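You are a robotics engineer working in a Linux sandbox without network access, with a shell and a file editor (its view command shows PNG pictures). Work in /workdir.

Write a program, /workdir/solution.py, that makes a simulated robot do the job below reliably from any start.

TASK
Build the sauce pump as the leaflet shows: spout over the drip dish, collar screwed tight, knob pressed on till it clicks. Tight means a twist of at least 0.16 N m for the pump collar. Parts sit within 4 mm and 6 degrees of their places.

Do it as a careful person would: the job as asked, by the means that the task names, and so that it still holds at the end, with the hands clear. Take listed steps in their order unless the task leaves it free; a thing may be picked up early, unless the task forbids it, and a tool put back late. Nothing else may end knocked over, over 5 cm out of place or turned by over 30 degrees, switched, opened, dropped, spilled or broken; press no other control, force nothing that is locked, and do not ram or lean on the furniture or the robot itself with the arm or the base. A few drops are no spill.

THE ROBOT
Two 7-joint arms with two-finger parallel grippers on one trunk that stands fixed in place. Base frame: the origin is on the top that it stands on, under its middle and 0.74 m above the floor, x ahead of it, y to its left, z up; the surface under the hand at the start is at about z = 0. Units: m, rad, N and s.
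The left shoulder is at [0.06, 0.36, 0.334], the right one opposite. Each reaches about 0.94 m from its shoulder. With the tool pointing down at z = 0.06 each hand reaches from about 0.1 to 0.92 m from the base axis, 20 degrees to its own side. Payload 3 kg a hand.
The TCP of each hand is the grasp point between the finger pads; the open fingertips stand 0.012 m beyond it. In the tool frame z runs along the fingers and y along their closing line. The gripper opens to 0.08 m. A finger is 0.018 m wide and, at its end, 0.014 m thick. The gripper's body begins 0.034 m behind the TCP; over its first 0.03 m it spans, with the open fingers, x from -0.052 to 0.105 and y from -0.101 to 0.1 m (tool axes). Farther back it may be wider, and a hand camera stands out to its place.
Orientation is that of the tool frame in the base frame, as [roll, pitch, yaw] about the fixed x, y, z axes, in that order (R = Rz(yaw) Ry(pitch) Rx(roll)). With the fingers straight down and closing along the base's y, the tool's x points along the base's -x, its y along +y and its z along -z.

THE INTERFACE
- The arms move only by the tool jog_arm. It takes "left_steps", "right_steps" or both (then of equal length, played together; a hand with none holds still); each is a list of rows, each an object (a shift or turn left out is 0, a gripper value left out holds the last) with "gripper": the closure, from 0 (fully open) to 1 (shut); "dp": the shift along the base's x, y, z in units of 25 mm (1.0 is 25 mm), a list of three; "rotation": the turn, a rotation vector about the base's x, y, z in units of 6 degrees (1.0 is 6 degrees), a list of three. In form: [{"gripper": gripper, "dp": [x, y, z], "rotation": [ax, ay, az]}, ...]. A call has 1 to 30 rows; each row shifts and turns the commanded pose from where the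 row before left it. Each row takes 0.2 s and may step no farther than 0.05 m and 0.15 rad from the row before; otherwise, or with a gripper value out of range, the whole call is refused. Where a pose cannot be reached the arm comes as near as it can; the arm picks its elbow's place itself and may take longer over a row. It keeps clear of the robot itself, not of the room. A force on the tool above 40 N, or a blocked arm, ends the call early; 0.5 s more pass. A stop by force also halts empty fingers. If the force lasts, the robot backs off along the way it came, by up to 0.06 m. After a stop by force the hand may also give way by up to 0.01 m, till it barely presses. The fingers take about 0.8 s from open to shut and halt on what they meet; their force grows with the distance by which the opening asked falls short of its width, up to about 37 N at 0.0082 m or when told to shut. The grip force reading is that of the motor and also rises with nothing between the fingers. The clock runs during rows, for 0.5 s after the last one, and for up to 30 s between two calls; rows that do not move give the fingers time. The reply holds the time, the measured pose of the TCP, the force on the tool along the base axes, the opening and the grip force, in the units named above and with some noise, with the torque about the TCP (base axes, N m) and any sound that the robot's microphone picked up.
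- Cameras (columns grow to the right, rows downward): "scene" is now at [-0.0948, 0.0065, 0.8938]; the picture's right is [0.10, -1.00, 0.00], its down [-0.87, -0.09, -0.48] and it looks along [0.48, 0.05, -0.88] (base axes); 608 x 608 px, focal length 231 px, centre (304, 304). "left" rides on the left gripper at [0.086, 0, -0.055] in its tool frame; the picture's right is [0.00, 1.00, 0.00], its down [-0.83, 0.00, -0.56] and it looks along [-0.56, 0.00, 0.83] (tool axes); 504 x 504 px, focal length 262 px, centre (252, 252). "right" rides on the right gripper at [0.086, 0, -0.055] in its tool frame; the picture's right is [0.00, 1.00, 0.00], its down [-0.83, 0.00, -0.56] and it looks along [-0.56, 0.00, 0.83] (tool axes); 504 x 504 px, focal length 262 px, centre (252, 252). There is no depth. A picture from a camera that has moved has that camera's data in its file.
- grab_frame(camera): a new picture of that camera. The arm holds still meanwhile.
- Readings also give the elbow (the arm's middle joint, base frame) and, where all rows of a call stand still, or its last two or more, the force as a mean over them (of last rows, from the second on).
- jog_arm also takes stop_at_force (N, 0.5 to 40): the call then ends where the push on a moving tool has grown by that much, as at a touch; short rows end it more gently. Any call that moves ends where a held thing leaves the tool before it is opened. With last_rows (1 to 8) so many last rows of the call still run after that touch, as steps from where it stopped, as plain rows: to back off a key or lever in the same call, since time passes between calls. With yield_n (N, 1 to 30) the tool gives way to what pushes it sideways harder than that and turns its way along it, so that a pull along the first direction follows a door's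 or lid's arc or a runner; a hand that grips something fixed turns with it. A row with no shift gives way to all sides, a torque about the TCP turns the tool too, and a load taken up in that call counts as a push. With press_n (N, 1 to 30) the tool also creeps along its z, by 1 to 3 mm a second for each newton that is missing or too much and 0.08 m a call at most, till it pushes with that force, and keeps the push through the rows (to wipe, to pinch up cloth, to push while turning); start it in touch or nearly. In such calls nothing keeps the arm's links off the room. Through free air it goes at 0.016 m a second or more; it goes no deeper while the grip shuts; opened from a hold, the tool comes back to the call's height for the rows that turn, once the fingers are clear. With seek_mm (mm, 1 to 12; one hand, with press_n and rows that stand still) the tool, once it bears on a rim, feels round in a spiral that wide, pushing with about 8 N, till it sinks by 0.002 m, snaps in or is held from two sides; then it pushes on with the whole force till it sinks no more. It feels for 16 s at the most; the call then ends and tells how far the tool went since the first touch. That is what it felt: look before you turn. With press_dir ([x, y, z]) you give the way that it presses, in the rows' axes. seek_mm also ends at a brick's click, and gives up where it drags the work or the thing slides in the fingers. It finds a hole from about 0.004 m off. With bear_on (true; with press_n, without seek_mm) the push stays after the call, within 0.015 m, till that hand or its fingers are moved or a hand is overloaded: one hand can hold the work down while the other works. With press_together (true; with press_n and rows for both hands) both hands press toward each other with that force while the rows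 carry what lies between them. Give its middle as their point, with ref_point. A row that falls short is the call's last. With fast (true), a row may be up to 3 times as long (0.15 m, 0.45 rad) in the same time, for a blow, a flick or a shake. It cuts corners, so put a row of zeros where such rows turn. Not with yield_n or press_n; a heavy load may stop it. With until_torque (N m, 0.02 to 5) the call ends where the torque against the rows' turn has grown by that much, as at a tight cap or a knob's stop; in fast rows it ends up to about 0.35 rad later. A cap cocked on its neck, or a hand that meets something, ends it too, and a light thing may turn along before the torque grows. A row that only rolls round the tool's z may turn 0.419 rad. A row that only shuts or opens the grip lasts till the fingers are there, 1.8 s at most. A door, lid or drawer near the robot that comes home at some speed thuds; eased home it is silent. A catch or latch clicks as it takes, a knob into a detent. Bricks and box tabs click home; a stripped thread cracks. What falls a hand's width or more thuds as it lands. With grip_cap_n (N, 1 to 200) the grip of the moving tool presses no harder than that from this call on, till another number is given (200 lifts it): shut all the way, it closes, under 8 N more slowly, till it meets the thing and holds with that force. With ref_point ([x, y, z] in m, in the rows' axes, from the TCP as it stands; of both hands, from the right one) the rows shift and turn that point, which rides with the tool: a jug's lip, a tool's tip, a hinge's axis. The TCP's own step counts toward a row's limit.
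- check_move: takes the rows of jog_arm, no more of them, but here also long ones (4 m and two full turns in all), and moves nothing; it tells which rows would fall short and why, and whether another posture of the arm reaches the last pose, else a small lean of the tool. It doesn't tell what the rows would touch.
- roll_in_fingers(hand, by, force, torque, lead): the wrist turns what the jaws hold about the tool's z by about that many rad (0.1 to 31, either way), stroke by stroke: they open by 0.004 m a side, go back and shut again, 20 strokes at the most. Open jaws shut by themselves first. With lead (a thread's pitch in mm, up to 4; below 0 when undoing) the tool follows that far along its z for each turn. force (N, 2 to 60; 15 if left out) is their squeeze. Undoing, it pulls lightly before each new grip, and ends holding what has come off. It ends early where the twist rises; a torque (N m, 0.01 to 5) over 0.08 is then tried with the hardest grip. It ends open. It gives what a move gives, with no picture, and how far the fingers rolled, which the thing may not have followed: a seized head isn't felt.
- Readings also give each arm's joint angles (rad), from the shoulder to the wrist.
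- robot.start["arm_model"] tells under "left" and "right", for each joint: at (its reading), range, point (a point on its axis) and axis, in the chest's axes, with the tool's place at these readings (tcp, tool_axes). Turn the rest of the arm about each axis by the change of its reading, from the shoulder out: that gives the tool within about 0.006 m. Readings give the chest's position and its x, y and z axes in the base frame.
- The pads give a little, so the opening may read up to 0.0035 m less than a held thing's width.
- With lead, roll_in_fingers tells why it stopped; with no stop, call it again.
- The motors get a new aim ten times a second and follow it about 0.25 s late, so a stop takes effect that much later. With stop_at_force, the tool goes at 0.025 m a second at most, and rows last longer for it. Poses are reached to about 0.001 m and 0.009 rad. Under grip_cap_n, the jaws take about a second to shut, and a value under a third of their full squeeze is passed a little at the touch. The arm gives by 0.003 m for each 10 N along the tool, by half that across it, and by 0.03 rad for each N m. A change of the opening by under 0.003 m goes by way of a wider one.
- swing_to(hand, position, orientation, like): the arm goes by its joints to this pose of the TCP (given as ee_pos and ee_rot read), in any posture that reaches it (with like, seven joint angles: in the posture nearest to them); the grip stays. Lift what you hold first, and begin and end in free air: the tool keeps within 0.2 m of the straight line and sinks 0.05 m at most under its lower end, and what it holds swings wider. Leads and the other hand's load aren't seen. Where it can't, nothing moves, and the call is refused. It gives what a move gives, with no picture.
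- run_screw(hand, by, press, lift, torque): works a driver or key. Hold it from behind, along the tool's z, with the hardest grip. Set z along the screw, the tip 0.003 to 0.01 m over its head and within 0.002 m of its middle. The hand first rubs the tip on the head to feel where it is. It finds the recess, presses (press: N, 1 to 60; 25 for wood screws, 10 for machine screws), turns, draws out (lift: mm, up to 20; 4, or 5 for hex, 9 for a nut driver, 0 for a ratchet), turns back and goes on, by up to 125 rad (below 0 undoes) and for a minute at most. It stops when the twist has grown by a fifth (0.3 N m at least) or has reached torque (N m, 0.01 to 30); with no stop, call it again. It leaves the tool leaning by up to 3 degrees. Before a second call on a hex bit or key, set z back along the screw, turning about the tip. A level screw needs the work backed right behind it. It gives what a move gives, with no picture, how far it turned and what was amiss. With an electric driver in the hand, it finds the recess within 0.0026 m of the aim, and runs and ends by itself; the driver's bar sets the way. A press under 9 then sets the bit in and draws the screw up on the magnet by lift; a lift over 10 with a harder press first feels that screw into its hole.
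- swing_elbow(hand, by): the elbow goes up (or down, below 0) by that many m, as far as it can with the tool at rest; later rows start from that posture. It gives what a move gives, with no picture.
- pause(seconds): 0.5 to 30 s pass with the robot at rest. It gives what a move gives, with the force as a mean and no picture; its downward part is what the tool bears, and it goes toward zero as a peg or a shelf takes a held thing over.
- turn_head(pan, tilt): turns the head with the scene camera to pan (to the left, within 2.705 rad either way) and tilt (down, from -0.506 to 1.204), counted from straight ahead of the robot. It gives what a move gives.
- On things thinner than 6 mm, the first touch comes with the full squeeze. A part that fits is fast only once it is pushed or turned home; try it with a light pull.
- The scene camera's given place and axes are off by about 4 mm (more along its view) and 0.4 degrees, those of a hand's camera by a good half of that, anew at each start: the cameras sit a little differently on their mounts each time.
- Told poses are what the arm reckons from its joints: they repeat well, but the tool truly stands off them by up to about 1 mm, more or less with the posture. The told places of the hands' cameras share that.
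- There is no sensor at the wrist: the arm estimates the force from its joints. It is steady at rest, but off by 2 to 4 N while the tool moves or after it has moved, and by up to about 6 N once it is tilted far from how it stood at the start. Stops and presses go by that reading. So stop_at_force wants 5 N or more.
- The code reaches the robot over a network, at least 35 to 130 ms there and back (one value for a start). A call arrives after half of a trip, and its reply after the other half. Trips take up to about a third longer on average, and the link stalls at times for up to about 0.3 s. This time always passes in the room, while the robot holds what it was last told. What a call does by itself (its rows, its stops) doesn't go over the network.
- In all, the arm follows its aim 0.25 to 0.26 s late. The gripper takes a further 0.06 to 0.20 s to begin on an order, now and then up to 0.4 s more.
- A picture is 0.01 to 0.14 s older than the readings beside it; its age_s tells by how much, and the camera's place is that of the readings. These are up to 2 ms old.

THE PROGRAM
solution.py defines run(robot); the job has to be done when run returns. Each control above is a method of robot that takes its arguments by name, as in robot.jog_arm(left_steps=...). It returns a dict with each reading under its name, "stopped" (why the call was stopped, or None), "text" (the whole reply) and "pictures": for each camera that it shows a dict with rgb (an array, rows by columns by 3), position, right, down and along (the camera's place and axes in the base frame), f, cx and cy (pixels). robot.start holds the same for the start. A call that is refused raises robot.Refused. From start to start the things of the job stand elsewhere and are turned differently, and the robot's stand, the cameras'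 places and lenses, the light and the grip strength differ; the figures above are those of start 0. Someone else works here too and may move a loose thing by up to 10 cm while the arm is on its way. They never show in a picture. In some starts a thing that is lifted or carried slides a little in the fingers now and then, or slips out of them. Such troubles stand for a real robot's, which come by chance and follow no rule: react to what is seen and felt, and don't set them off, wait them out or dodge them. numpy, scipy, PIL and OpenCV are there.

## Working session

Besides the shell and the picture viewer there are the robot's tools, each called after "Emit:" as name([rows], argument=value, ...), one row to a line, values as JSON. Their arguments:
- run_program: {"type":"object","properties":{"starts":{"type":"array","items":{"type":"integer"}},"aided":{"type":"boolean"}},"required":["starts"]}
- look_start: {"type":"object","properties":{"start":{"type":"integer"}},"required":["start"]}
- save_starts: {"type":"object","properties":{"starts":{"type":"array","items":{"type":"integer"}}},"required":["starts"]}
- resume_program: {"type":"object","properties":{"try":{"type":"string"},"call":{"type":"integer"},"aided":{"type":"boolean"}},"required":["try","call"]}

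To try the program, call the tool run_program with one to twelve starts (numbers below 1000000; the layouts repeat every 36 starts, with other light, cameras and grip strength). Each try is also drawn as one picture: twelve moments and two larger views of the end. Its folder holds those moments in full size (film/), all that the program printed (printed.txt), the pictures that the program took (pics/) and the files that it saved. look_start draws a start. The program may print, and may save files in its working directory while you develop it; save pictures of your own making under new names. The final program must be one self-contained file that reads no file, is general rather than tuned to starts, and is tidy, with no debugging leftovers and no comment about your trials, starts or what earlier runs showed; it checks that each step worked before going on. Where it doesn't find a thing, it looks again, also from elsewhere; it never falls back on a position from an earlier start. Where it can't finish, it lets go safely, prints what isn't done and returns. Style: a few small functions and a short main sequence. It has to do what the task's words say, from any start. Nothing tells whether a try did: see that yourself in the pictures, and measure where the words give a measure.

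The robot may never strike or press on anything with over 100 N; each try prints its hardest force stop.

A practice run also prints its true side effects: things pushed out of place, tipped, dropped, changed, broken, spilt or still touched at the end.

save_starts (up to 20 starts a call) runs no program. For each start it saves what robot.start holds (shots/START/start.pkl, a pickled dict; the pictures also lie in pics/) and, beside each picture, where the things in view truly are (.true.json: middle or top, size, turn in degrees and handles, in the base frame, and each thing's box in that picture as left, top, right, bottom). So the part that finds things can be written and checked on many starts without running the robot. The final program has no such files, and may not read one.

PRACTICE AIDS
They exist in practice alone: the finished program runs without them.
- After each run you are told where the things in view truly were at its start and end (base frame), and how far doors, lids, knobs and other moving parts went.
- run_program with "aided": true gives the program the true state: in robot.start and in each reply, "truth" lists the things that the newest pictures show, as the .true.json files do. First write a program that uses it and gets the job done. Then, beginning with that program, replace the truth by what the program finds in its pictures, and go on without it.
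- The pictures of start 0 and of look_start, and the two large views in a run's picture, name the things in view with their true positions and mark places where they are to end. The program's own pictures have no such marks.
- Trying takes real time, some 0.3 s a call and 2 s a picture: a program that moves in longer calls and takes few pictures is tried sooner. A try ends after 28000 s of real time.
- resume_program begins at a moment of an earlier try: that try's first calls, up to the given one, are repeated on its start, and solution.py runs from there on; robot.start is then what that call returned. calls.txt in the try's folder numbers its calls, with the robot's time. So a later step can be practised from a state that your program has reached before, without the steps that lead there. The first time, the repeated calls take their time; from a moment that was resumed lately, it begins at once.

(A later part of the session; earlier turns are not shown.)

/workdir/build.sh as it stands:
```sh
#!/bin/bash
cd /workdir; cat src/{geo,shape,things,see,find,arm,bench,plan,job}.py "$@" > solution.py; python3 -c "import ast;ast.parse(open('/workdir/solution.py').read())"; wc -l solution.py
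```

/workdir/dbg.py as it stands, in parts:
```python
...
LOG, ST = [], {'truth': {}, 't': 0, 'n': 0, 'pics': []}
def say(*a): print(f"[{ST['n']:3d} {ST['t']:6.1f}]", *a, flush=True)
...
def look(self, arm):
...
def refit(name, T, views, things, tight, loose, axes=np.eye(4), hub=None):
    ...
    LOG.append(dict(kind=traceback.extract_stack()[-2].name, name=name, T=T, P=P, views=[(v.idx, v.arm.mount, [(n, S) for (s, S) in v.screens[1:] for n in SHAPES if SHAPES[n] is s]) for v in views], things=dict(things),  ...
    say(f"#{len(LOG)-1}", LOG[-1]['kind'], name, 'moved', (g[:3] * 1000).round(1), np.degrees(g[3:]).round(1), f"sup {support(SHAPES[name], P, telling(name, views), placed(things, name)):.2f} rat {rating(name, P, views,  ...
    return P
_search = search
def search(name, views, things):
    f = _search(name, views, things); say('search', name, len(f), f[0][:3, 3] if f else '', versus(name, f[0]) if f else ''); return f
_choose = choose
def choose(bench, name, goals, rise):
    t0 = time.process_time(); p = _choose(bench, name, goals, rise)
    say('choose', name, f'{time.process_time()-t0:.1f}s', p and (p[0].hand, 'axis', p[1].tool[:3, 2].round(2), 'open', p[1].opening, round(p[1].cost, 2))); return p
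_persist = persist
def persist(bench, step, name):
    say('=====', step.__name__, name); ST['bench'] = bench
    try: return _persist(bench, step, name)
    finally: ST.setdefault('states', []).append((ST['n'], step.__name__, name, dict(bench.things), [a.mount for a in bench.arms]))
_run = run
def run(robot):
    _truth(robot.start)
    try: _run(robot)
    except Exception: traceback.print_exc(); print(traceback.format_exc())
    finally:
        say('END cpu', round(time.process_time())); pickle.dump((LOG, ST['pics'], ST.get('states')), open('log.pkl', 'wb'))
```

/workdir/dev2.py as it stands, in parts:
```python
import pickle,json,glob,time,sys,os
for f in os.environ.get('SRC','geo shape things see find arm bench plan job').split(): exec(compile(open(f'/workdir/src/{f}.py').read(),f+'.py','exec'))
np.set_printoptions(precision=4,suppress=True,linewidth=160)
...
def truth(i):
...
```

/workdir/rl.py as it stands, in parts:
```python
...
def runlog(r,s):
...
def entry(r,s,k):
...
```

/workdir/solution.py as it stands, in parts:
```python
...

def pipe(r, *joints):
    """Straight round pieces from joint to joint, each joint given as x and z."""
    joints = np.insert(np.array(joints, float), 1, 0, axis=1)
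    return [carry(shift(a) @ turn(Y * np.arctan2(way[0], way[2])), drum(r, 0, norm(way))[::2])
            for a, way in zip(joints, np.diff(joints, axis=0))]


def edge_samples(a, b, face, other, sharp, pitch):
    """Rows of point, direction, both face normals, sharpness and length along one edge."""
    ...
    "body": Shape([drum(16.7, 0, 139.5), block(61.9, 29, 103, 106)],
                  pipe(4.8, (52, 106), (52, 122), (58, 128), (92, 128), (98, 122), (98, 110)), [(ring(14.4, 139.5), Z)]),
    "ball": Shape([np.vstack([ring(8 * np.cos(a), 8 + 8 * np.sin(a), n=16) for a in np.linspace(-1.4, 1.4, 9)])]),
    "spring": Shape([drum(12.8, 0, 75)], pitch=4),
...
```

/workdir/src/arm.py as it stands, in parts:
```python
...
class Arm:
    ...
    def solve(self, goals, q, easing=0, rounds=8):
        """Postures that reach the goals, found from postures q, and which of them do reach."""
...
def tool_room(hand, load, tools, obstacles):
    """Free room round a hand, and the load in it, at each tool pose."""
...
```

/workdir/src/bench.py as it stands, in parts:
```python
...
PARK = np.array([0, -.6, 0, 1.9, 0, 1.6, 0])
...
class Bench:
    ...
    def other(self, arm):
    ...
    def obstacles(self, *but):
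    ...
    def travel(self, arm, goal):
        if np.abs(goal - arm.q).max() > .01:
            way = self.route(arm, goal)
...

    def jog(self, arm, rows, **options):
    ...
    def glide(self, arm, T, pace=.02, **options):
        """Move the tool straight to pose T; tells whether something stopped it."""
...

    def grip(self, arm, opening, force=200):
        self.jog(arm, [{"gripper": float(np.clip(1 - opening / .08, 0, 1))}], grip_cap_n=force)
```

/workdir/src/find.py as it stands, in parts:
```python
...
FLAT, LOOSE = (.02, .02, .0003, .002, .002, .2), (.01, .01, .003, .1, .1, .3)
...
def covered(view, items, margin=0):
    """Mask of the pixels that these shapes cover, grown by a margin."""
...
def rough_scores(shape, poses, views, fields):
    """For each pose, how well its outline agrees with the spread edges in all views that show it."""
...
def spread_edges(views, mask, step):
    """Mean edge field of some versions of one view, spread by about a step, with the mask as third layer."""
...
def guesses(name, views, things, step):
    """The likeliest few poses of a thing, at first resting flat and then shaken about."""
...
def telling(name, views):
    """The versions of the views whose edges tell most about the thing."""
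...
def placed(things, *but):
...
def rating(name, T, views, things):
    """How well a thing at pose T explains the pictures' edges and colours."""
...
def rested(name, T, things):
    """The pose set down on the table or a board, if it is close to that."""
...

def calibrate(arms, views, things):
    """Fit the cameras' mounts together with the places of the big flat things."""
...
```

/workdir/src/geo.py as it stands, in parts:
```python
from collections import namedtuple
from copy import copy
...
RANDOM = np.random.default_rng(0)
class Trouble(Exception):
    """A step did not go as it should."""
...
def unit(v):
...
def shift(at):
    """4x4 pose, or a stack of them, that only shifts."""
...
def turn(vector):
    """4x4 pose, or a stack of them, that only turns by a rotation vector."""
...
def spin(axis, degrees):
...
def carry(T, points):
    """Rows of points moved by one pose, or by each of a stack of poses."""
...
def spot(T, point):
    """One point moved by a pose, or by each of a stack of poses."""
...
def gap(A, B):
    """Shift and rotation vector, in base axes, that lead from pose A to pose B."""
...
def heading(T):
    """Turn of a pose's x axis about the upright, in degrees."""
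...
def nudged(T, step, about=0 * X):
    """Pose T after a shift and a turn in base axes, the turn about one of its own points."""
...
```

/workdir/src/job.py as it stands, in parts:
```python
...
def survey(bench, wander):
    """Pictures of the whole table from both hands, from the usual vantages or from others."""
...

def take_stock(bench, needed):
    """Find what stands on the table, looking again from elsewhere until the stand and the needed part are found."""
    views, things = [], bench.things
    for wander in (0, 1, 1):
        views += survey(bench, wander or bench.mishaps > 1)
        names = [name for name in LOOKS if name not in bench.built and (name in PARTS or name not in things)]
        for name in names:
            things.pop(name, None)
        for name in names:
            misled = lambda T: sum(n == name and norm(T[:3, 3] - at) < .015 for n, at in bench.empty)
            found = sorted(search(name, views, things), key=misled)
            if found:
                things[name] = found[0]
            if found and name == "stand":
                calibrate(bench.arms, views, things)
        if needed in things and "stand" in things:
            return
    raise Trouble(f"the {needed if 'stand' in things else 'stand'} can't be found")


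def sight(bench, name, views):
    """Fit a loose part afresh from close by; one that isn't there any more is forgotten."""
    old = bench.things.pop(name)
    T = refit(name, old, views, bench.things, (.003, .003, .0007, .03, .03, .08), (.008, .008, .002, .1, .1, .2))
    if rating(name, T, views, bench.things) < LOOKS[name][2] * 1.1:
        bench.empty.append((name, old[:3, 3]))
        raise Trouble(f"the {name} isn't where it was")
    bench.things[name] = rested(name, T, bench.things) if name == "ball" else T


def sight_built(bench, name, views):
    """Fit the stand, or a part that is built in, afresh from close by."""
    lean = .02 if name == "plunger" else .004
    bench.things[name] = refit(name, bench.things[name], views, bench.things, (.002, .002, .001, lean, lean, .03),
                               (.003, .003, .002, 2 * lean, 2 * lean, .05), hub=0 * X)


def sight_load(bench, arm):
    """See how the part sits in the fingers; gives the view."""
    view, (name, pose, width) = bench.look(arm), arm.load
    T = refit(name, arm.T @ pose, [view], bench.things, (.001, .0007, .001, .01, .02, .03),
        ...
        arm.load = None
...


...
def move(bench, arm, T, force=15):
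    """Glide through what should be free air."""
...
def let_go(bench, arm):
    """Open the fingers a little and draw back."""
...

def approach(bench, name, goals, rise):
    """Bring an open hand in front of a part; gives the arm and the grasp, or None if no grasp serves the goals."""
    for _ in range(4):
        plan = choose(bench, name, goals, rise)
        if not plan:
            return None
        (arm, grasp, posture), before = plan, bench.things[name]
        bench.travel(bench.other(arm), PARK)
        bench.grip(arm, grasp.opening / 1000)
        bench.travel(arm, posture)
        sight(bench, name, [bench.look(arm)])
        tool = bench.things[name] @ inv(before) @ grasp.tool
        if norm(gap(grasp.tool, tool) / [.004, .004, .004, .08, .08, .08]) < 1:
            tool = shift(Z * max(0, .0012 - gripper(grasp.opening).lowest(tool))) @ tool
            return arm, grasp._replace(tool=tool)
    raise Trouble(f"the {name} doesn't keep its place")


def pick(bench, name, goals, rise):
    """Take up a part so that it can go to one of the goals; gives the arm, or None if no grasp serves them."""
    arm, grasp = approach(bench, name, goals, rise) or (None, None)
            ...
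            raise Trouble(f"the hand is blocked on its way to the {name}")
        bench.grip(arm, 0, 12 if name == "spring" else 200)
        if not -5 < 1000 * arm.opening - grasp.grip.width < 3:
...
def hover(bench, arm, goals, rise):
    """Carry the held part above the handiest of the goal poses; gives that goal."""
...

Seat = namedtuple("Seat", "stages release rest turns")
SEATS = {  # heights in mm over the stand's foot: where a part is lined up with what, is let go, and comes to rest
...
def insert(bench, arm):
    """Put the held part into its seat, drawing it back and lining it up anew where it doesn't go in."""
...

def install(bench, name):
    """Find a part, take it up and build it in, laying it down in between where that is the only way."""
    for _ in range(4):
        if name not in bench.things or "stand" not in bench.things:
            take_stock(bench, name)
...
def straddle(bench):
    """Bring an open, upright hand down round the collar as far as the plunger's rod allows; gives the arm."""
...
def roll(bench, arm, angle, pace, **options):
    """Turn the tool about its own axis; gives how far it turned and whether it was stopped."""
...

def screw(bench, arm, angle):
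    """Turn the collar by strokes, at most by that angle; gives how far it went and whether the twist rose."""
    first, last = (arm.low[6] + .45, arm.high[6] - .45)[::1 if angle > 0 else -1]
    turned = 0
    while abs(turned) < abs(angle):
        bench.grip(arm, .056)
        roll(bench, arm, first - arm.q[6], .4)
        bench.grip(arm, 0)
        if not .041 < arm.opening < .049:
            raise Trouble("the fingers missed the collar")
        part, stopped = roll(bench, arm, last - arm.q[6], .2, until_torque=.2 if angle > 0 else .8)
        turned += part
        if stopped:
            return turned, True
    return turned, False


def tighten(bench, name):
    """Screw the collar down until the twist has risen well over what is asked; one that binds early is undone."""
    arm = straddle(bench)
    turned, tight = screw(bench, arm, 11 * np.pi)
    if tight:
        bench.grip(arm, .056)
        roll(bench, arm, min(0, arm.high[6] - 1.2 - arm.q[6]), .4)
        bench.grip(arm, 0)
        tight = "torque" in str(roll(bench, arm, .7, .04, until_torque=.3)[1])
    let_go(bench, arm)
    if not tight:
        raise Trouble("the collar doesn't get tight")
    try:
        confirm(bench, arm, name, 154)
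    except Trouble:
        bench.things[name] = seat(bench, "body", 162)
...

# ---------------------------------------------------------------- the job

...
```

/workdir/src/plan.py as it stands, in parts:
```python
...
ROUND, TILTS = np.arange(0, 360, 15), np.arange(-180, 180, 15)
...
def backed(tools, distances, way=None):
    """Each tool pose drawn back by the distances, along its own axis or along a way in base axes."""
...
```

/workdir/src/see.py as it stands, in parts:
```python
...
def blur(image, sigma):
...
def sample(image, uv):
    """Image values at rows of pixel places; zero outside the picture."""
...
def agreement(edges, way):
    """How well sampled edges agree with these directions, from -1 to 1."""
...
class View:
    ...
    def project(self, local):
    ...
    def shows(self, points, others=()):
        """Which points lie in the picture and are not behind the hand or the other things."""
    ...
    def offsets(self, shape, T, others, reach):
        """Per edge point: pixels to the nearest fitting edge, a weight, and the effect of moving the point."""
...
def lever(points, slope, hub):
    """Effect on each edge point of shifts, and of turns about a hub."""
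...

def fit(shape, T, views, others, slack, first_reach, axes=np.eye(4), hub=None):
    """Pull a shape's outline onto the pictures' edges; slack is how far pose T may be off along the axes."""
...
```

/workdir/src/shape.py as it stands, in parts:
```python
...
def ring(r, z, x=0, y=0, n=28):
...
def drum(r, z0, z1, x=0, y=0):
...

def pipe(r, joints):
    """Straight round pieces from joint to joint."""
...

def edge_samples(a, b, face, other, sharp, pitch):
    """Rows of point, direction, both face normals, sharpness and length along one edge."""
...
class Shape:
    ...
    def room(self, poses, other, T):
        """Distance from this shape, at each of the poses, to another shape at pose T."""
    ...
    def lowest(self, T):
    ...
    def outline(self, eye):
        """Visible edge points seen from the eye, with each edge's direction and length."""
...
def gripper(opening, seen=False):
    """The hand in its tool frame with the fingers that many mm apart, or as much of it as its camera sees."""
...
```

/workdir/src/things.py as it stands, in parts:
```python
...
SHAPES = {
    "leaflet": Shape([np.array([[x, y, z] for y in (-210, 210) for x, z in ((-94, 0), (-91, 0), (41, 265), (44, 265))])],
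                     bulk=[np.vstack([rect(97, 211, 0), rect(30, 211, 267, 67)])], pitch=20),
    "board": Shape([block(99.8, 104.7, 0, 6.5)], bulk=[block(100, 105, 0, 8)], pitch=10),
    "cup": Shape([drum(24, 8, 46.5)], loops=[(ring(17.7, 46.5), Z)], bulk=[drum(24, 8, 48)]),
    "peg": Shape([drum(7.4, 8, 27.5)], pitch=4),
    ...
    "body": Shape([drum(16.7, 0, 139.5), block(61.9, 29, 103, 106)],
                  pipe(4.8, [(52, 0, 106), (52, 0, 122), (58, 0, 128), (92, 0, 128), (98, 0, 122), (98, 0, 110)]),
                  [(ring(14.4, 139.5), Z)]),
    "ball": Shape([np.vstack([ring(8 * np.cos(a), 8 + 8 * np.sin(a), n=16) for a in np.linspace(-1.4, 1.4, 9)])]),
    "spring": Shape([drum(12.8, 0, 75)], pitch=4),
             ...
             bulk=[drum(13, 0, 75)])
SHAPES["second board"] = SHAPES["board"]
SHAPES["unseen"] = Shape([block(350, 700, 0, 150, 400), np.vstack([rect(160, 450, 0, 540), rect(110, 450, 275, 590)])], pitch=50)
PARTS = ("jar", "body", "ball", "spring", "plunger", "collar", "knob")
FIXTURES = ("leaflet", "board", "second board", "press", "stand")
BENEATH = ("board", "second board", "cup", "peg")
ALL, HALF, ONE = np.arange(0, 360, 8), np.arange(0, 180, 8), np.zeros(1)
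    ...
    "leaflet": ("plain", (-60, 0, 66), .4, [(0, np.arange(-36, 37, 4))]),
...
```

View /workdir/v/a.png

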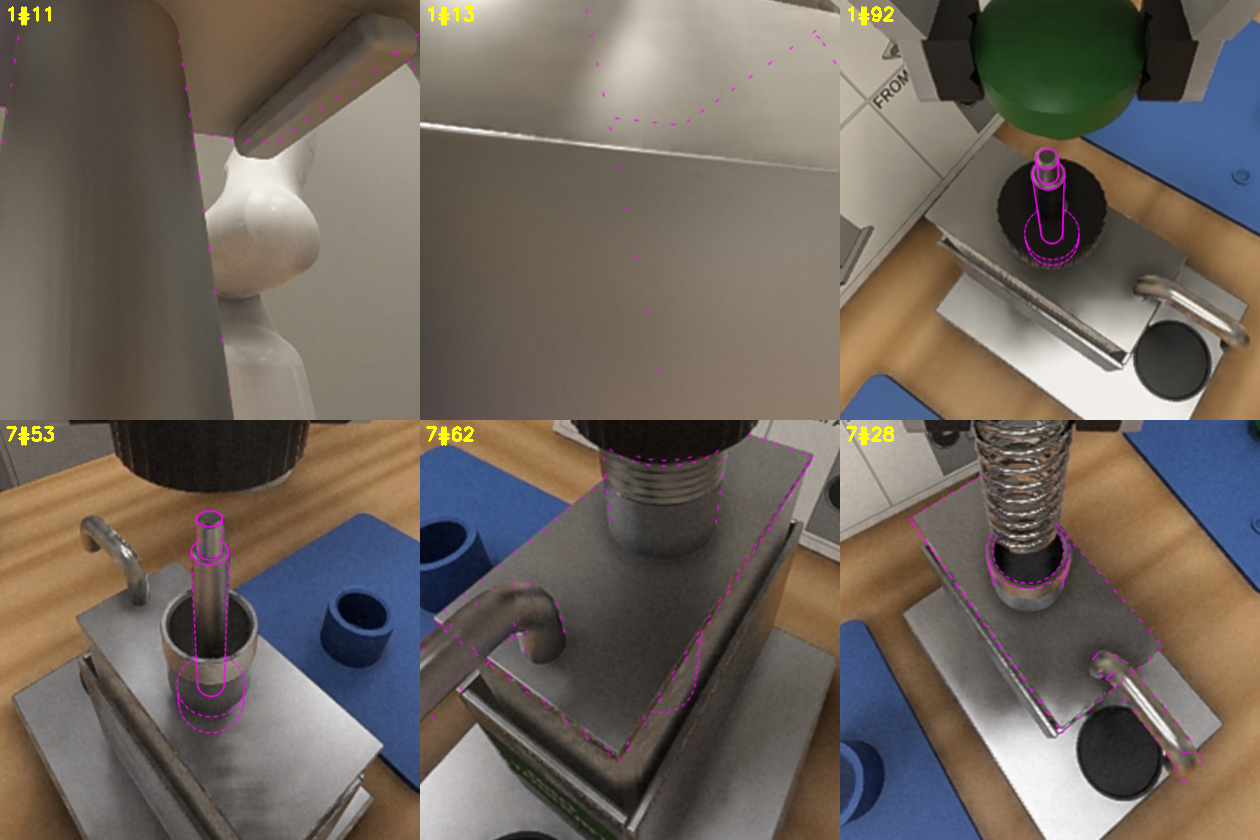

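```bash
cd /workdir; cat > ed.py <<'EOF'
def rep(f,old,new):
    s=open(f'/workdir/src/{f}.py').read(); assert s.count(old)==1,(f,old[:60],s.count(old)); open(f'/workdir/src/{f}.py','w').write(s.replace(old,new))
def between(f,a,b,new):
    s=open(f'/workdir/src/{f}.py').read(); i=s.index(a); j=s.index(b,i+1) if b else len(s); open(f'/workdir/src/{f}.py','w').write(s[:i]+new+s[j:])
EOF
python3 - <<'EOF'
from ed import *
between('things','COIL = ','SHAPES["second board"]','')
rep('things','PARTS = (','''WIRE = np.array([(11.8 * np.cos(2 * np.pi * t), 11.8 * np.sin(2 * np.pi * t), np.interp(t, [0, 1, 11, 12], [1.2, 3.6, 71.4, 73.8]))
                 for t in np.linspace(0, 12, 241)]) / 1000  # the middle line of the spring's wire
PARTS = (''')
between('shape','def pipe(','def edge_samples','''def pipe(r, *joints):
    """Straight round pieces from joint to joint, each joint given as x and z."""
    joints = np.insert(np.array(joints, float), 1, 0, axis=1)
    return [carry(shift(a) @ turn(Y * np.arctan2(way[0], way[2])), drum(r, 0, norm(way))[::2])
            for a, way in zip(joints, np.diff(joints, axis=0))]


''')
between('things','pipe(4.8, [','    "ball": Shape','pipe(4.8, (52, 106), (52, 122), (58, 128), (92, 128), (98, 122), (98, 110)), [(ring(14.4, 139.5), Z)]),\n')
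between('see','def fit(',None,'''def fit(shape, T, views, others, slack, first_reach, axes=np.eye(4), hub=None, start=None):
    """Pull a shape's outline onto the pictures' edges; slack is how far pose T may be off along the axes."""
    hub, P, A = shape.middle if hub is None else hub, T if start is None else start, np.kron(np.eye(2), axes[:3, :3])
    stiff = A @ np.diag(1 / np.square(slack)) @ A.T
    for reach in np.geomspace(first_reach, 1, 8):
        H, g = stiff.copy(), stiff @ gap(P @ shift(hub), T @ shift(hub))
        for view in views:
            points, offset, weight, slope = view.offsets(shape, P, others, reach)
            J = lever(points, slope, spot(P, hub))
            H, g = H + (J.T * weight) @ J, g + (J.T * weight) @ offset
        P = nudged(P, np.linalg.solve(H, g), hub)
    return P


def matched(shape, T, views, others):
    """How many pixels of the visible outline lie on fitting edges, and how many there are."""
    outlines = [view.outline(shape, T, others, np.array([-.6, 0, .6]))[2:] for view in views]
    return sum(profile.max(1) @ length for length, profile in outlines), sum(length.sum() for length, _ in outlines)


def support(shape, T, views, others):
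    """Mean agreement of the pictures' edges with the visible outline."""
    good, size = matched(shape, T, views, others)
    return good / (size + 30)
''')
between('find','def search(','def calibrate','''def search(name, views, things):
    """Poses at which the thing may be, the likeliest first."""
    shape, step, found = SHAPES[name], np.clip(SHAPES[name].radius / 13, .004, .016), []
    for T in guesses(name, views, things, step):
        near = [view for view in views if view.shows(carry(T, shape.corners)).any()]
        T = fit(shape, T, telling(name, near), placed(things, name), LOOSE if name in PARTS else FLAT, 2 + 300 * step)
        score = rating(name, T, near, things)
        buried = name in PARTS and any(shape.room(T[None], *thing) < -.005 for thing in placed(things, name, *BENEATH))
        if score > LOOKS[name][2] and not buried:
            found.append((score * len(near) ** (.5 * (name == "ball")), rested(name, T, things)))
    return [T for _, T in sorted(found, key=lambda f: -f[0])]


def wire_scores(poses, view, edges):
    """For each pose of the spring, how well the edges run along its wire, and not beside it."""
    local = carry(np.float32(inv(view.T) @ poses), np.float32(WIRE))
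    uv = view.project(local)
    way = np.gradient(uv, axis=1)
    across, length = unit(way)[..., ::-1] * [1, -1] * view.f * .0012 / local[..., 2:], norm(way, axis=-1)
    found = sum(k * sample(edges, uv + s * across) for s, k in ((-1.8, -.3), (-.9, .4), (0, .2), (.9, .4), (1.8, -.3)))
    return (agreement(found, way) * length).sum(1) / length.sum(1)


def trace_spring(view, posed, steps):
    """Shake steps from the spring's supposed pose, and its turn about itself, until its wire fits the picture best."""
    edges = blur(view.edges, .7)
    merit = lambda s: wire_scores(posed(s[:, :6]) @ spin(Z, 90 * s[:, 6]), view, edges) - .002 * (s[:, :6] ** 2).sum(1)
    steps = np.column_stack([steps, RANDOM.uniform(0, 4, len(steps))])
    steps = steps[np.argsort(-merit(steps))[:50]]
    for size in np.geomspace(.3, .04, 16):
        tried = steps + RANDOM.normal(0, size, (40, *steps.shape)) * np.linspace(0, 1.5, 40)[:, None, None]
        score = merit(tried.reshape(-1, 7)).reshape(40, -1)
        steps = tried[score.argmax(0), range(len(steps))][np.argsort(-score.max(0))[:3 + len(steps) * 3 // 4]]
    return posed(steps[0, :6])


def refit(name, T, views, things, tight, loose, axes=np.eye(4), hub=None):
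    """Fit a thing that should be at pose T; a pose farther off is taken only where it fits clearly better."""
    shape, others = SHAPES[name], placed(things, name)
    hub = shape.middle if hub is None else hub
    posed = lambda steps: nudged(T, steps * loose @ np.kron(np.eye(2), axes[:3, :3]).T, hub)
    steps = RANDOM.normal(0, 1, (4000, 6)) * RANDOM.uniform(.2, 2, (4000, 1))
    if name == "spring":
        return trace_spring(views[-1], posed, steps)
    fields = [spread_edges([view], np.float32(~covered(view, view.screens, 1)), .006) for view in views]
    starts = posed(steps[np.argsort(-rough_scores(shape, posed(steps), views, fields))[:6]])
    fits = [fit(shape, T, views, others, tight, 5, axes, hub)]
    fits += [fit(shape, T, views, others, loose, 5, axes, hub, P) for P in (T, *starts)]
    good, size = np.array([matched(shape, P, views, others) for P in fits]).T
    return fits[np.argmax(good - .3 * size + (.04 * size + 15) * (np.arange(len(fits)) == 0))]


''')
EOF
cat > rf.py <<'EOF'
# re-run logged refits
exec(open('rl.py').read().split("if __name__")[0])
def err(name,P,t): return ((spot(P,SHAPES[name].middle)-t['centre'])*1000).round(1), round(np.degrees(np.arccos(min(1,P[2,2]))),1), t['tilt']
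for a in sys.argv[2:]:
    r,s=a.split(':'); LOG=runlog(r,s)[0]
    for k,e in enumerate(LOG):
        if e['name'] not in sys.argv[1].split(',') or e['kind']=='sight_built': continue
        e,V=entry(r,s,k); t=V[-1].truth.get(e['name']); t0=time.time()
        if not t: continue
        loose=(.01,.01,.001,.03,.03,.3) if e['kind']=='sight' else e['loose']
        P=refit(e['name'],e['T'],V,e['things'],e['tight'],loose,e['axes'],e['hub'])
        print(s,k,e['kind'],e['name'],'prior',*err(e['name'],e['T'],t),'old',*err(e['name'],e['P'],t),'new',*err(e['name'],P,t),round(time.time()-t0,1))
EOF
python3 rf.py spring,body 019:1 019:7
```

```text
1 8 sight body prior [ 0.2  1.3 -0.1] 87.2 87 old [-0.   1.3  0.5] 86.9 87 new [-0.   1.3  0.5] 86.9 87 0.2
1 9 sight_load body prior [3.2 0.3 0.1] 87.0 87 old [0.1 0.1 0.1] 87.2 87 new [-0.   0.5  0.5] 87.7 87 0.1
1 10 sight_load body prior [-0.4  0.3  0.6] 87.3 87 old [-0.6  0.8  1. ] 87.7 87 new [-0.6  0.8  1. ] 87.7 87 0.1
1 11 sight_load body prior [0.3 2.2 1.2] 0.2 1 old [0.1 1.6 1.4] 0.3 1 new [0.1 1.6 1.4] 0.3 1 0.1
1 13 sight_load body prior [-0.4  1.1  1.1] 0.1 1 old [-0.7  5.2 -5.3] 1.8 1 new [-0.3  0.8  1.3] 0.5 1 0.1
1 23 sight spring prior [ 1.1 -0.5 -0.4] 0.6 0 old [-6.8  1.5 -4.6] 2.1 0 new [-4.4  1.6 -0.8] 2.2 0 0.5
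1 24 sight spring prior [-6.8  1.5 -4.6] 2.1 0 old [-6.2  0.2 -4.6] 2.5 0 new [-4.8  0.7 -2.9] 2.5 0 0.4
1 25 sight_load spring prior [-5.5 -0.1 -4.8] 2.3 0 old [-3.4  0.3 -1.5] 2.4 0 new [-1.2  1.1  0.1] 0.5 0 0.4
1 26 sight_load spring prior [-3.8  0.2 -0.6] 2.4 0 old [-3.3  0.7  0.4] 1.9 0 new [-1.   1.5  0.9] 0.9 0 0.4
1 27 sight_load spring prior [-4.   1.1  0.3] 0.2 2 old [-3.9  1.6  0.3] 0.8 2 new [-2.3  1.5  0.8] 2.9 2 0.4
1 29 sight_load spring prior [-3.6  1.4 -0.7] 0.6 2 old [-3.4  1.5 -1.2] 0.6 2 new [-1.8  1.5 -0.4] 2.9 2 0.4
1 31 sight_load spring prior [-3.1  1.5 -1.6] 0.4 3 old [-3.9  1.4  0.1] 0.5 3 new [-1.5  1.5  1.1] 3.0 3 0.4
1 32 sight_load spring prior [-3.6  2.  -0.3] 0.3 2 old [-3.7  1.6  0.3] 0.4 2 new [-1.3  1.6  0.4] 2.9 2 0.4
1 34 sight_load spring prior [-3.2  2.2  0.2] 0.2 2 old [-2.6  1.9  0.1] 0.7 2 new [-0.6  2.1  0.2] 3.6 2 0.4
1 36 sight_load spring prior [-2.4  1.6 -6.4] 0.4 5 old [-1.8  1.7 -6. ] 0.4 5 new [-1.1  1.5  0.5] 5.9 5 0.4
1 37 sight_load spring prior [-2.   1.4 -5.9] 0.4 4 old [-8.7 -0.4 -4.8] 3.8 4 new [-0.6  1.8  0.4] 5.0 4 0.4
1 39 sight_load spring prior [-8.3 -0.9 -5.7] 0.2 8 old [-7.8 -0.3 -5.7] 0.6 8 new [-1.2  0.8  0.4] 9.0 8 0.4
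1 41 sight_load spring prior [ -6.5  -0.5 -16. ] 0.3 13 old [ -5.9  -0.6 -18.5] 1.7 13 new [-0.5  1.5 -2.5] 13.3 13 0.4
1 42 sight_load spring prior [ -6.8   2.6 -18.7] 0.2 11 old [ -7.5   2.1 -18.7] 0.5 11 new [  0.6   0.8 -11.3] 11.7 11 0.4
1 44 sight_load spring prior [ -6.6   2.9 -19.1] 0.2 11 old [ -3.8   3.3 -27.9] 1.8 11 new [  1.5   1.1 -10.9] 11.9 11 0.4
7 8 sight body prior [ 0.8  0.8 -0.1] 0.7 0 old [ 1.5  1.8 -1.1] 1.3 0 new [ 1.5  1.8 -1.1] 1.3 0 0.1
7 9 sight_load body prior [ 1.5  1.5 -1.4] 1.3 0 old [ 1.7  2.7 -0.8] 2.5 0 new [ 1.7  2.7 -0.8] 2.5 0 0.1
7 10 sight_load body prior [ 1.2  2.8 -1. ] 2.5 0 old [2.1 0.6 0.2] 0.3 0 new [ 1.7  0.9 -0.5] 0.5 0 0.1
7 11 sight_load body prior [2.4 0.  0.3] 0.3 0 old [ 1.8  0.6 -0.4] 0.8 0 new [ 1.8  0.6 -0.4] 0.8 0 0.1
7 13 sight_load body prior [ 1.8  1.1 -0.5] 0.1 0 old [ 1.6  1.6 -0.5] 0.9 0 new [ 1.6  1.6 -0.5] 0.9 0 0.1
7 23 sight spring prior [ 1.3 -0.4 -0.1] 2.1 0 old [ 2.  -4.2 -3. ] 8.0 0 new [-0.8  2.8  0. ] 2.4 0 0.5
7 24 sight spring prior [ 2.  -4.2 -3. ] 8.0 0 old [ 2.7 -4.5 -2.9] 8.1 0 new [ 6.6 -6.2 -2.9] 8.8 0 0.4
7 25 sight_load spring prior [ 2.7 -4.4 -3.2] 8.0 0 old [ 0.2 -0.8 -1. ] 3.0 0 new [ 0.3 -2.  -0.7] 0.9 0 0.4
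7 26 sight_load spring prior [ 0.4 -0.3 -0.8] 3.0 0 old [ 0.3 -0.2 -0.6] 2.6 0 new [ 0.3 -0.5  0.6] 0.8 0 0.4
7 27 sight_load spring prior [ 0.2 -0.4 -0.2] 0.2 2 old [ 1.3 -1.  -0.7] 1.3 2 new [-0.  -0.7  0.6] 3.7 2 0.4
7 29 sight_load spring prior [ 1.7 -1.  -1.6] 0.1 4 old [ 3.6 -2.1 -7.8] 8.9 4 new [ 0.6 -0.5 -0.1] 4.7 4 0.4
7 31 sight_load spring prior [  2.3  -1.4 -10.4] 0.1 15 old [-1.1  0.9 -8.5] 11.4 15 new [ 0.4 -0.2 -0.3] 15.9 15 0.4
7 32 sight_load spring prior [ 0.9 -0.1 -8.3] 0.1 4 old [ 1.9 -0.4 -1.4] 1.3 4 new [ 0.2 -0.   0. ] 5.0 4 0.4
7 34 sight_load spring prior [ 1.9 -0.7 -1.4] 0.3 4 old [ 0.8  0.2 -1.9] 6.7 4 new [ 1.2 -0.4  0.1] 4.3 4 0.4
```

```bash
cd /workdir; python3 - <<'EOF'
from ed import *
rep('find','''def refit(name''','''def unspun(name, P, T):
    """Pose P of a round thing, turned about itself to be most like pose T."""
    R = inv(P) @ T
    if name == "ball":
        return shift(spot(P, SHAPES[name].middle) - spot(T, SHAPES[name].middle)) @ T
    return P @ turn(Z * np.arctan2(R[1, 0] - R[0, 1], R[0, 0] + R[1, 1])) if name in PARTS[2:] else P


def refit(name''')
rep('find','return trace_spring(views[-1], posed, steps)','return unspun(name, trace_spring(views[-1], posed, steps), T)')
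rep('find','return fits[np.argmax(good - .3 * size + (.04 * size + 15) * (np.arange(len(fits)) == 0))]','return unspun(name, fits[np.argmax(good - .3 * size + (.04 * size + 15) * (np.arange(len(fits)) == 0))], T)')
rep('bench','np.abs(goal - arm.q).max() > .01','np.abs(goal - arm.q).max() > .025')
between('job','def take_stock','def sight_load','''def take_stock(bench, needed):
    """Find what stands on the table, looking again from elsewhere until the stand and the needed part are found."""
    views, things = [], bench.things
    for wander in (0, 1, 1):
        views += survey(bench, wander or bench.mishaps > 1)
        stays = lambda n: n in things and n not in PARTS and support(SHAPES[n], things[n], views, placed(things, n)) > .35
        names = [name for name in LOOKS if name not in bench.built and not stays(name)]
        for name in names:
            things.pop(name, None)
        for name in names:
            misled = lambda T: sum(n == name and norm(T[:3, 3] - at) < .015 for n, at in bench.empty)
            found = sorted(search(name, views, things), key=misled)
            if found:
                things[name] = found[0]
            if found and name == "stand":
                calibrate(bench.arms, views, things)
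                things.update((part, seat(bench, SEATS[part].host, SEATS[part].rest)) for part in bench.built)
        if needed in things and "stand" in things:
            return
    raise Trouble(f"the {needed if 'stand' in things else 'stand'} can't be found")


def sight(bench, name, views):
    """Fit a loose part afresh from close by; one that isn't there any more is forgotten."""
    old = bench.things.pop(name)
    T = refit(name, old, views, bench.things, (.003, .003, .001, .03, .03, .08), (.01, .01, .001, .03, .03, .25))
    if rating(name, T, views, bench.things) < LOOKS[name][2] * 1.1:
        bench.empty.append((name, old[:3, 3]))
        raise Trouble(f"the {name} isn't where it was")
    bench.things[name] = rested(name, T, bench.things) if name == "ball" else T


def sight_built(bench, name, views, height=None):
    """Fit the stand and the parts on it, up to the named one, from close by; with a height, that one may be far off."""
    things, host = bench.things, SEATS[name].host
    prior = shift(things[name][:3, 3] * [1, 1, 0]) @ spin(Z, heading(things[name]))
    if host:
        before = things[host]
        sight_built(bench, host, views)
        place = seat(bench, host, height or SEATS[name].rest)
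        prior = shift(Z * place[2, 3]) @ shift((things[host] - before)[:3, 3] * [1, 1, 0]) @ prior if name in PARTS[:2] else place
    side, up, lean = SEATS[name].play
    tight = np.array([side / 1000, side / 1000, up / 1000, lean, lean, .02])
    loose = np.maximum(tight, [.003, .003, .003, .04, .04, .04]) if height else tight * [1.5, 1.5, 1, 1, 1, 1.5]
    things[name] = refit(name, prior, views, things, tight, loose, hub=0 * X)
    good, size = matched(SHAPES[name], things[name], views, placed(things, name))
    if (height or not host) and good < .25 * size - 20:
        raise Trouble(f"the {name} isn't seen in its place")


''')
between('job','def approach(','def pick(','''def approach(bench, name, goals, rise):
    """Bring an open hand in front of a part; gives the arm and the grasp, or None if no grasp serves the goals."""
    for _ in range(4):
        plan = choose(bench, name, goals, rise)
        if not plan:
            return None
        (arm, grasp, posture), before = plan, bench.things[name]
        bench.travel(bench.other(arm), PARK)
        bench.grip(arm, grasp.opening / 1000)
        bench.travel(arm, posture)
        sight(bench, name, [bench.look(arm)])
        hand, tool = gripper(grasp.opening), bench.things[name] @ inv(before) @ grasp.tool
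        tool = shift(Z * max(0, .0012 - hand.lowest(tool))) @ tool
        room = tool_room(hand, None, backed(tool[None], [0, .012, .025, .04, .055]), bench.obstacles()).min()
        if room > -.0005 and norm(gap(grasp.tool, tool) / [.01, .01, .01, .15, .15, .15]) < 1:
            return arm, grasp._replace(tool=tool)
    raise Trouble(f"the {name} doesn't keep its place")


''')
rep('job','bench.grip(arm, 0, 12 if name == "spring" else 200)','bench.grip(arm, 0)')
between('job','Seat = namedtuple','def install(','''Seat = namedtuple("Seat", "host stages rest turns play")
SEATS = {  # what a part sits on; over what, and at which heights in mm, it is lined up on its way down and then let go;
    # the height at which it rests; its turns; and its play there: mm sideways, mm upward and rad of lean
    "stand": Seat(None, [], 0, ONE, (2, 1.5, .005)),
    "jar": Seat("stand", [("stand", 125), ("stand", 105), ("stand", 15)], 15, (0, 180), (1.5, .3, .003)),
    "body": Seat("jar", [("jar", 150), ("jar", 42), ("jar", 27)], 27, ONE, (2, .7, .004)),
    "ball": Seat("body", [("body", 195), ("body", 180), ("body", 171)], 30, ROUND, None),
    "spring": Seat("body", [("body", 190), ("body", 173), ("body", 158), ("body", 125)], 35, ROUND, None),
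    "plunger": Seat("body", [("body", 190), ("body", 173), ("body", 158), ("body", 110)], 110, ROUND, (.5, .3, .012)),
    "collar": Seat("body", [("plunger", 236), ("plunger", 204), ("body", 173), ("body", 162)], 162, ROUND, (1, .5, .01)),
    "knob": Seat("plunger", [("plunger", 236), ("plunger", 219), ("plunger", 203)], 202, ROUND, (1, .5, .01)),
}


def seat(bench, host, height, turns=0):
    """Upright poses at that height in line with the top of the host."""
    T, top = bench.things[host], SHAPES[host].corners[:, 2].max()
    at = spot(T, top * Z) + Z * ((height - SEATS[host].rest) / 1000 - top)
    return shift(at) @ spin(Z, heading(T) + np.array(turns))


def targets(bench, name):
    """The poses in which a part may be let go, and how far above them it is first lined up."""
    (_, first), *_, (host, last) = SEATS[name].stages
    return seat(bench, host, last, SEATS[name].turns), (first - last) / 1000


def line_up(bench, arm, host, height):
    """The tool pose that holds the part over its host at that height."""
    tools = seat(bench, host, height, SEATS[arm.load.name].turns) @ inv(arm.load.pose)
    return tools[norm(gap(arm.T, tools)[:, 3:], axis=1).argmin()]


def descend(bench, arm):
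    """Ease the held part into its seat, pecking in a widening spiral round a rim in the way; tells whether it got there."""
    stages, jams, views = SEATS[arm.load.name].stages, Counter(), []
    for (host, _), (_, below) in zip(stages, stages[1:]):
        for lift in (0, *[.003] * 15):
            views = views[:1] + [sight_load(bench, arm)]
            sight_built(bench, host, views)
            T = shift(spot(turn(2.4 * jams[host] * Z), .0008 * jams[host] ** .5 * X)) @ line_up(bench, arm, host, below)
            if norm(gap(arm.T, T)[3:]) > .25:
                return False
            held = (arm.T @ arm.load.pose - T @ arm.load.pose)[2, 3]
            move(bench, arm, shift(Z * (held + lift)) @ T)
            bench.glide(arm, shift(-.001 * Z) @ T, pace=.0015, stop_at_force=6)
            if arm.T[2, 3] < T[2, 3] + .0022:
                break
            jams[host] += 1
        else:
            return False
    return True


def clicked(bench, arm):
    """Press the knob on; tells whether its click was heard."""
    bench.jog(arm, [{}] * 5, press_n=10, press_dir=[0, 0, -1])
    return "snap" in bench.heard or "click" in bench.heard


def insert(bench, arm):
    """Put the held part into its seat, drawing it back and lining it up anew where it doesn't go in."""
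    name = arm.load.name
    for _ in range(3):
        hover(bench, arm, *targets(bench, name))
        bench.heard = ""
        if descend(bench, arm) and (name != "knob" or clicked(bench, arm)):
            return
        move(bench, arm, shift(Z * (SEATS[name].stages[0][1] / 1000 - (arm.T @ arm.load.pose)[2, 3])) @ arm.T, 25)
    raise Trouble(f"the {name} doesn't go in")


def confirm(bench, arm, name, height):
    """See, or hear, that a part that was let go sits in its place."""
    things, host = bench.things, SEATS[name].host
    things[name] = seat(bench, host, height)
    if name in ("ball", "spring"):
        if "thud" not in bench.heard and search(name, survey(bench, 0), things):
            del things[name]
            raise Trouble(f"the {name} hasn't dropped into the body")
        return
    sight_built(bench, name, [bench.look(arm)], height)
    off = gap(seat(bench, host, height), things[name])
    if norm(off[:3]) > .004 or norm(off[3:]) > .1:
        raise Trouble(f"the {name} sits {1000 * norm(off[:3]):.0f} mm and {np.degrees(norm(off[3:])):.0f} degrees off its place")


''')
rep('job','if name not in bench.things or "stand" not in bench.things:','if name not in bench.things or "stand" not in bench.things or bench.mishaps > 1:')
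between('job','def screw(','# ---------------------------------------------------------------- the job','''def screw(bench, arm, angle):
    """Turn the collar by strokes, at most by that angle; gives how far it went and whether it got tight."""
    first, last = (arm.low[6] + .45, arm.high[6] - .45)[::1 if angle > 0 else -1]
    turned = firm = 0
    for _ in range(30):
        bench.grip(arm, .056)
        roll(bench, arm, first - arm.q[6], .4)
        bench.grip(arm, 0)
        if not .041 < arm.opening < .049:
            raise Trouble("the fingers missed the collar")
        part, stopped = roll(bench, arm, .8 if firm else last - arm.q[6], .06, until_torque=.25 if angle > 0 else .8)
        turned, firm = turned + part, firm + 1 if stopped else 0
        if firm == 3 or abs(turned) > abs(angle):
            break
    return turned, firm == 3


def tighten(bench, name):
    """Screw the collar down until the twist rises well over what is asked three times running; undo one that binds early."""
    arm = straddle(bench)
    turned, tight = screw(bench, arm, 10 * np.pi)
    let_go(bench, arm)
    if not tight:
        raise Trouble("the collar doesn't get tight")
    try:
        confirm(bench, arm, name, 154)
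    except Trouble:
        screw(bench, straddle(bench), -turned)
        raise


''')
rep('geo','from collections import namedtuple','from collections import Counter, namedtuple')
rep('bench','''    def grip(self, arm, opening, force=200):
        self.jog(arm, [{"gripper": float(np.clip(1 - opening / .08, 0, 1))}], grip_cap_n=force)''','''    def grip(self, arm, opening):
        if abs(min(opening, .08) - arm.opening) > .0015 or not opening:
            self.jog(arm, [{"gripper": float(np.clip(1 - opening / .08, 0, 1))}])''')
s=open('dbg.py').read()
s=s.replace('''    say(f"#{len(LOG)-1}"''','''    if name != 'stand' and not (name == 'jar' and 'body' in things and LOG[-1]['kind']=='sight_built'): say(f"#{len(LOG)-1}"''')
s=s.replace('''rat {rating(name, P, views, things):.2f}"''','''" + (f"rat {rating(name, P, views, things):.2f}" if LOG[-1]['kind']=='sight' else '')''')
s=s.replace("if name != 'stand' and","if (name != 'stand' or 'jar' not in things) and")
open('dbg.py','w').write(s)
EOF
grep -n "update((part" src/job.py; ./build.sh dbg.py
```

```text
52:                things.update((part, seat(bench, SEATS[part].host, SEATS[part].rest)) for part in bench.built)
1413 solution.py
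```

```bash
cd /workdir && ls && wc -l src/*.py && cat build.sh && cat lg
```

```text
P.json
build.sh
cal.pkl
dbg.py
dev.py
dev2.py
diag.py
dims.py
e1.py
e2.py
e3.py
e4.py
e5.py
e5a.py
ed.py
ev1.py
ev2.py
ev_a.txt
ev_all.txt
ev_b.txt
evall.sh
exp.py
fits
hx.py
hx2.py
hx3.py
lg
lib0.py
meas.py
model7.py
models_p.py
mont.py
pics
rf.py
rl.py
runs
shots
show.py
solution.py
src
start0
t1.py
t2.py
t3.py
t4.py
t5.py
t6.py
t7.py
t8.py
t9.py
tab.py
v
  104 src/arm.py
  137 src/bench.py
  216 src/find.py
   78 src/geo.py
  392 src/job.py
   37 src/kin0.py
   96 src/plan.py
  147 src/see.py
  128 src/shape.py
   55 src/things.py
 1390 total
#!/bin/bash
cd /workdir; cat src/{geo,shape,things,see,find,arm,bench,plan,job}.py "$@" > solution.py; python3 -c "import ast;ast.parse(open('/workdir/solution.py').read())"; wc -l solution.py
#!/bin/bash
# lg run start from to [grep]
sed -e 's/stopped in row \([0-9]*\) ([a-z]* hand): the \([a-z]*\) .*\(now\|got\|one\)/STOP\1 \2/' -e "s/{'\([a-z_]*\)': /{\1 /" -e 's/stop_at_force/saf/; s/grip_cap_n/cap/; s/jog_arm/jog/; s/  */ /g; s/\[ /[/g; s/ \]/]/g; s/\(\.[0-9][0-9][0-9]\)[0-9]*/\1/g; s/\[0 0 0\]//; s/sight_/s_/' runs/*$1_start$2/printed.txt | awk -v a=${3:-0} -v b=${4:-9999} '{ if ($0 ~ /^\[[0-9]+ /) n=substr($1,2)+0; if (n>=a && n<=b) print }' | grep -E "${5:-.}" | cut -c1-${W:-190}
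```

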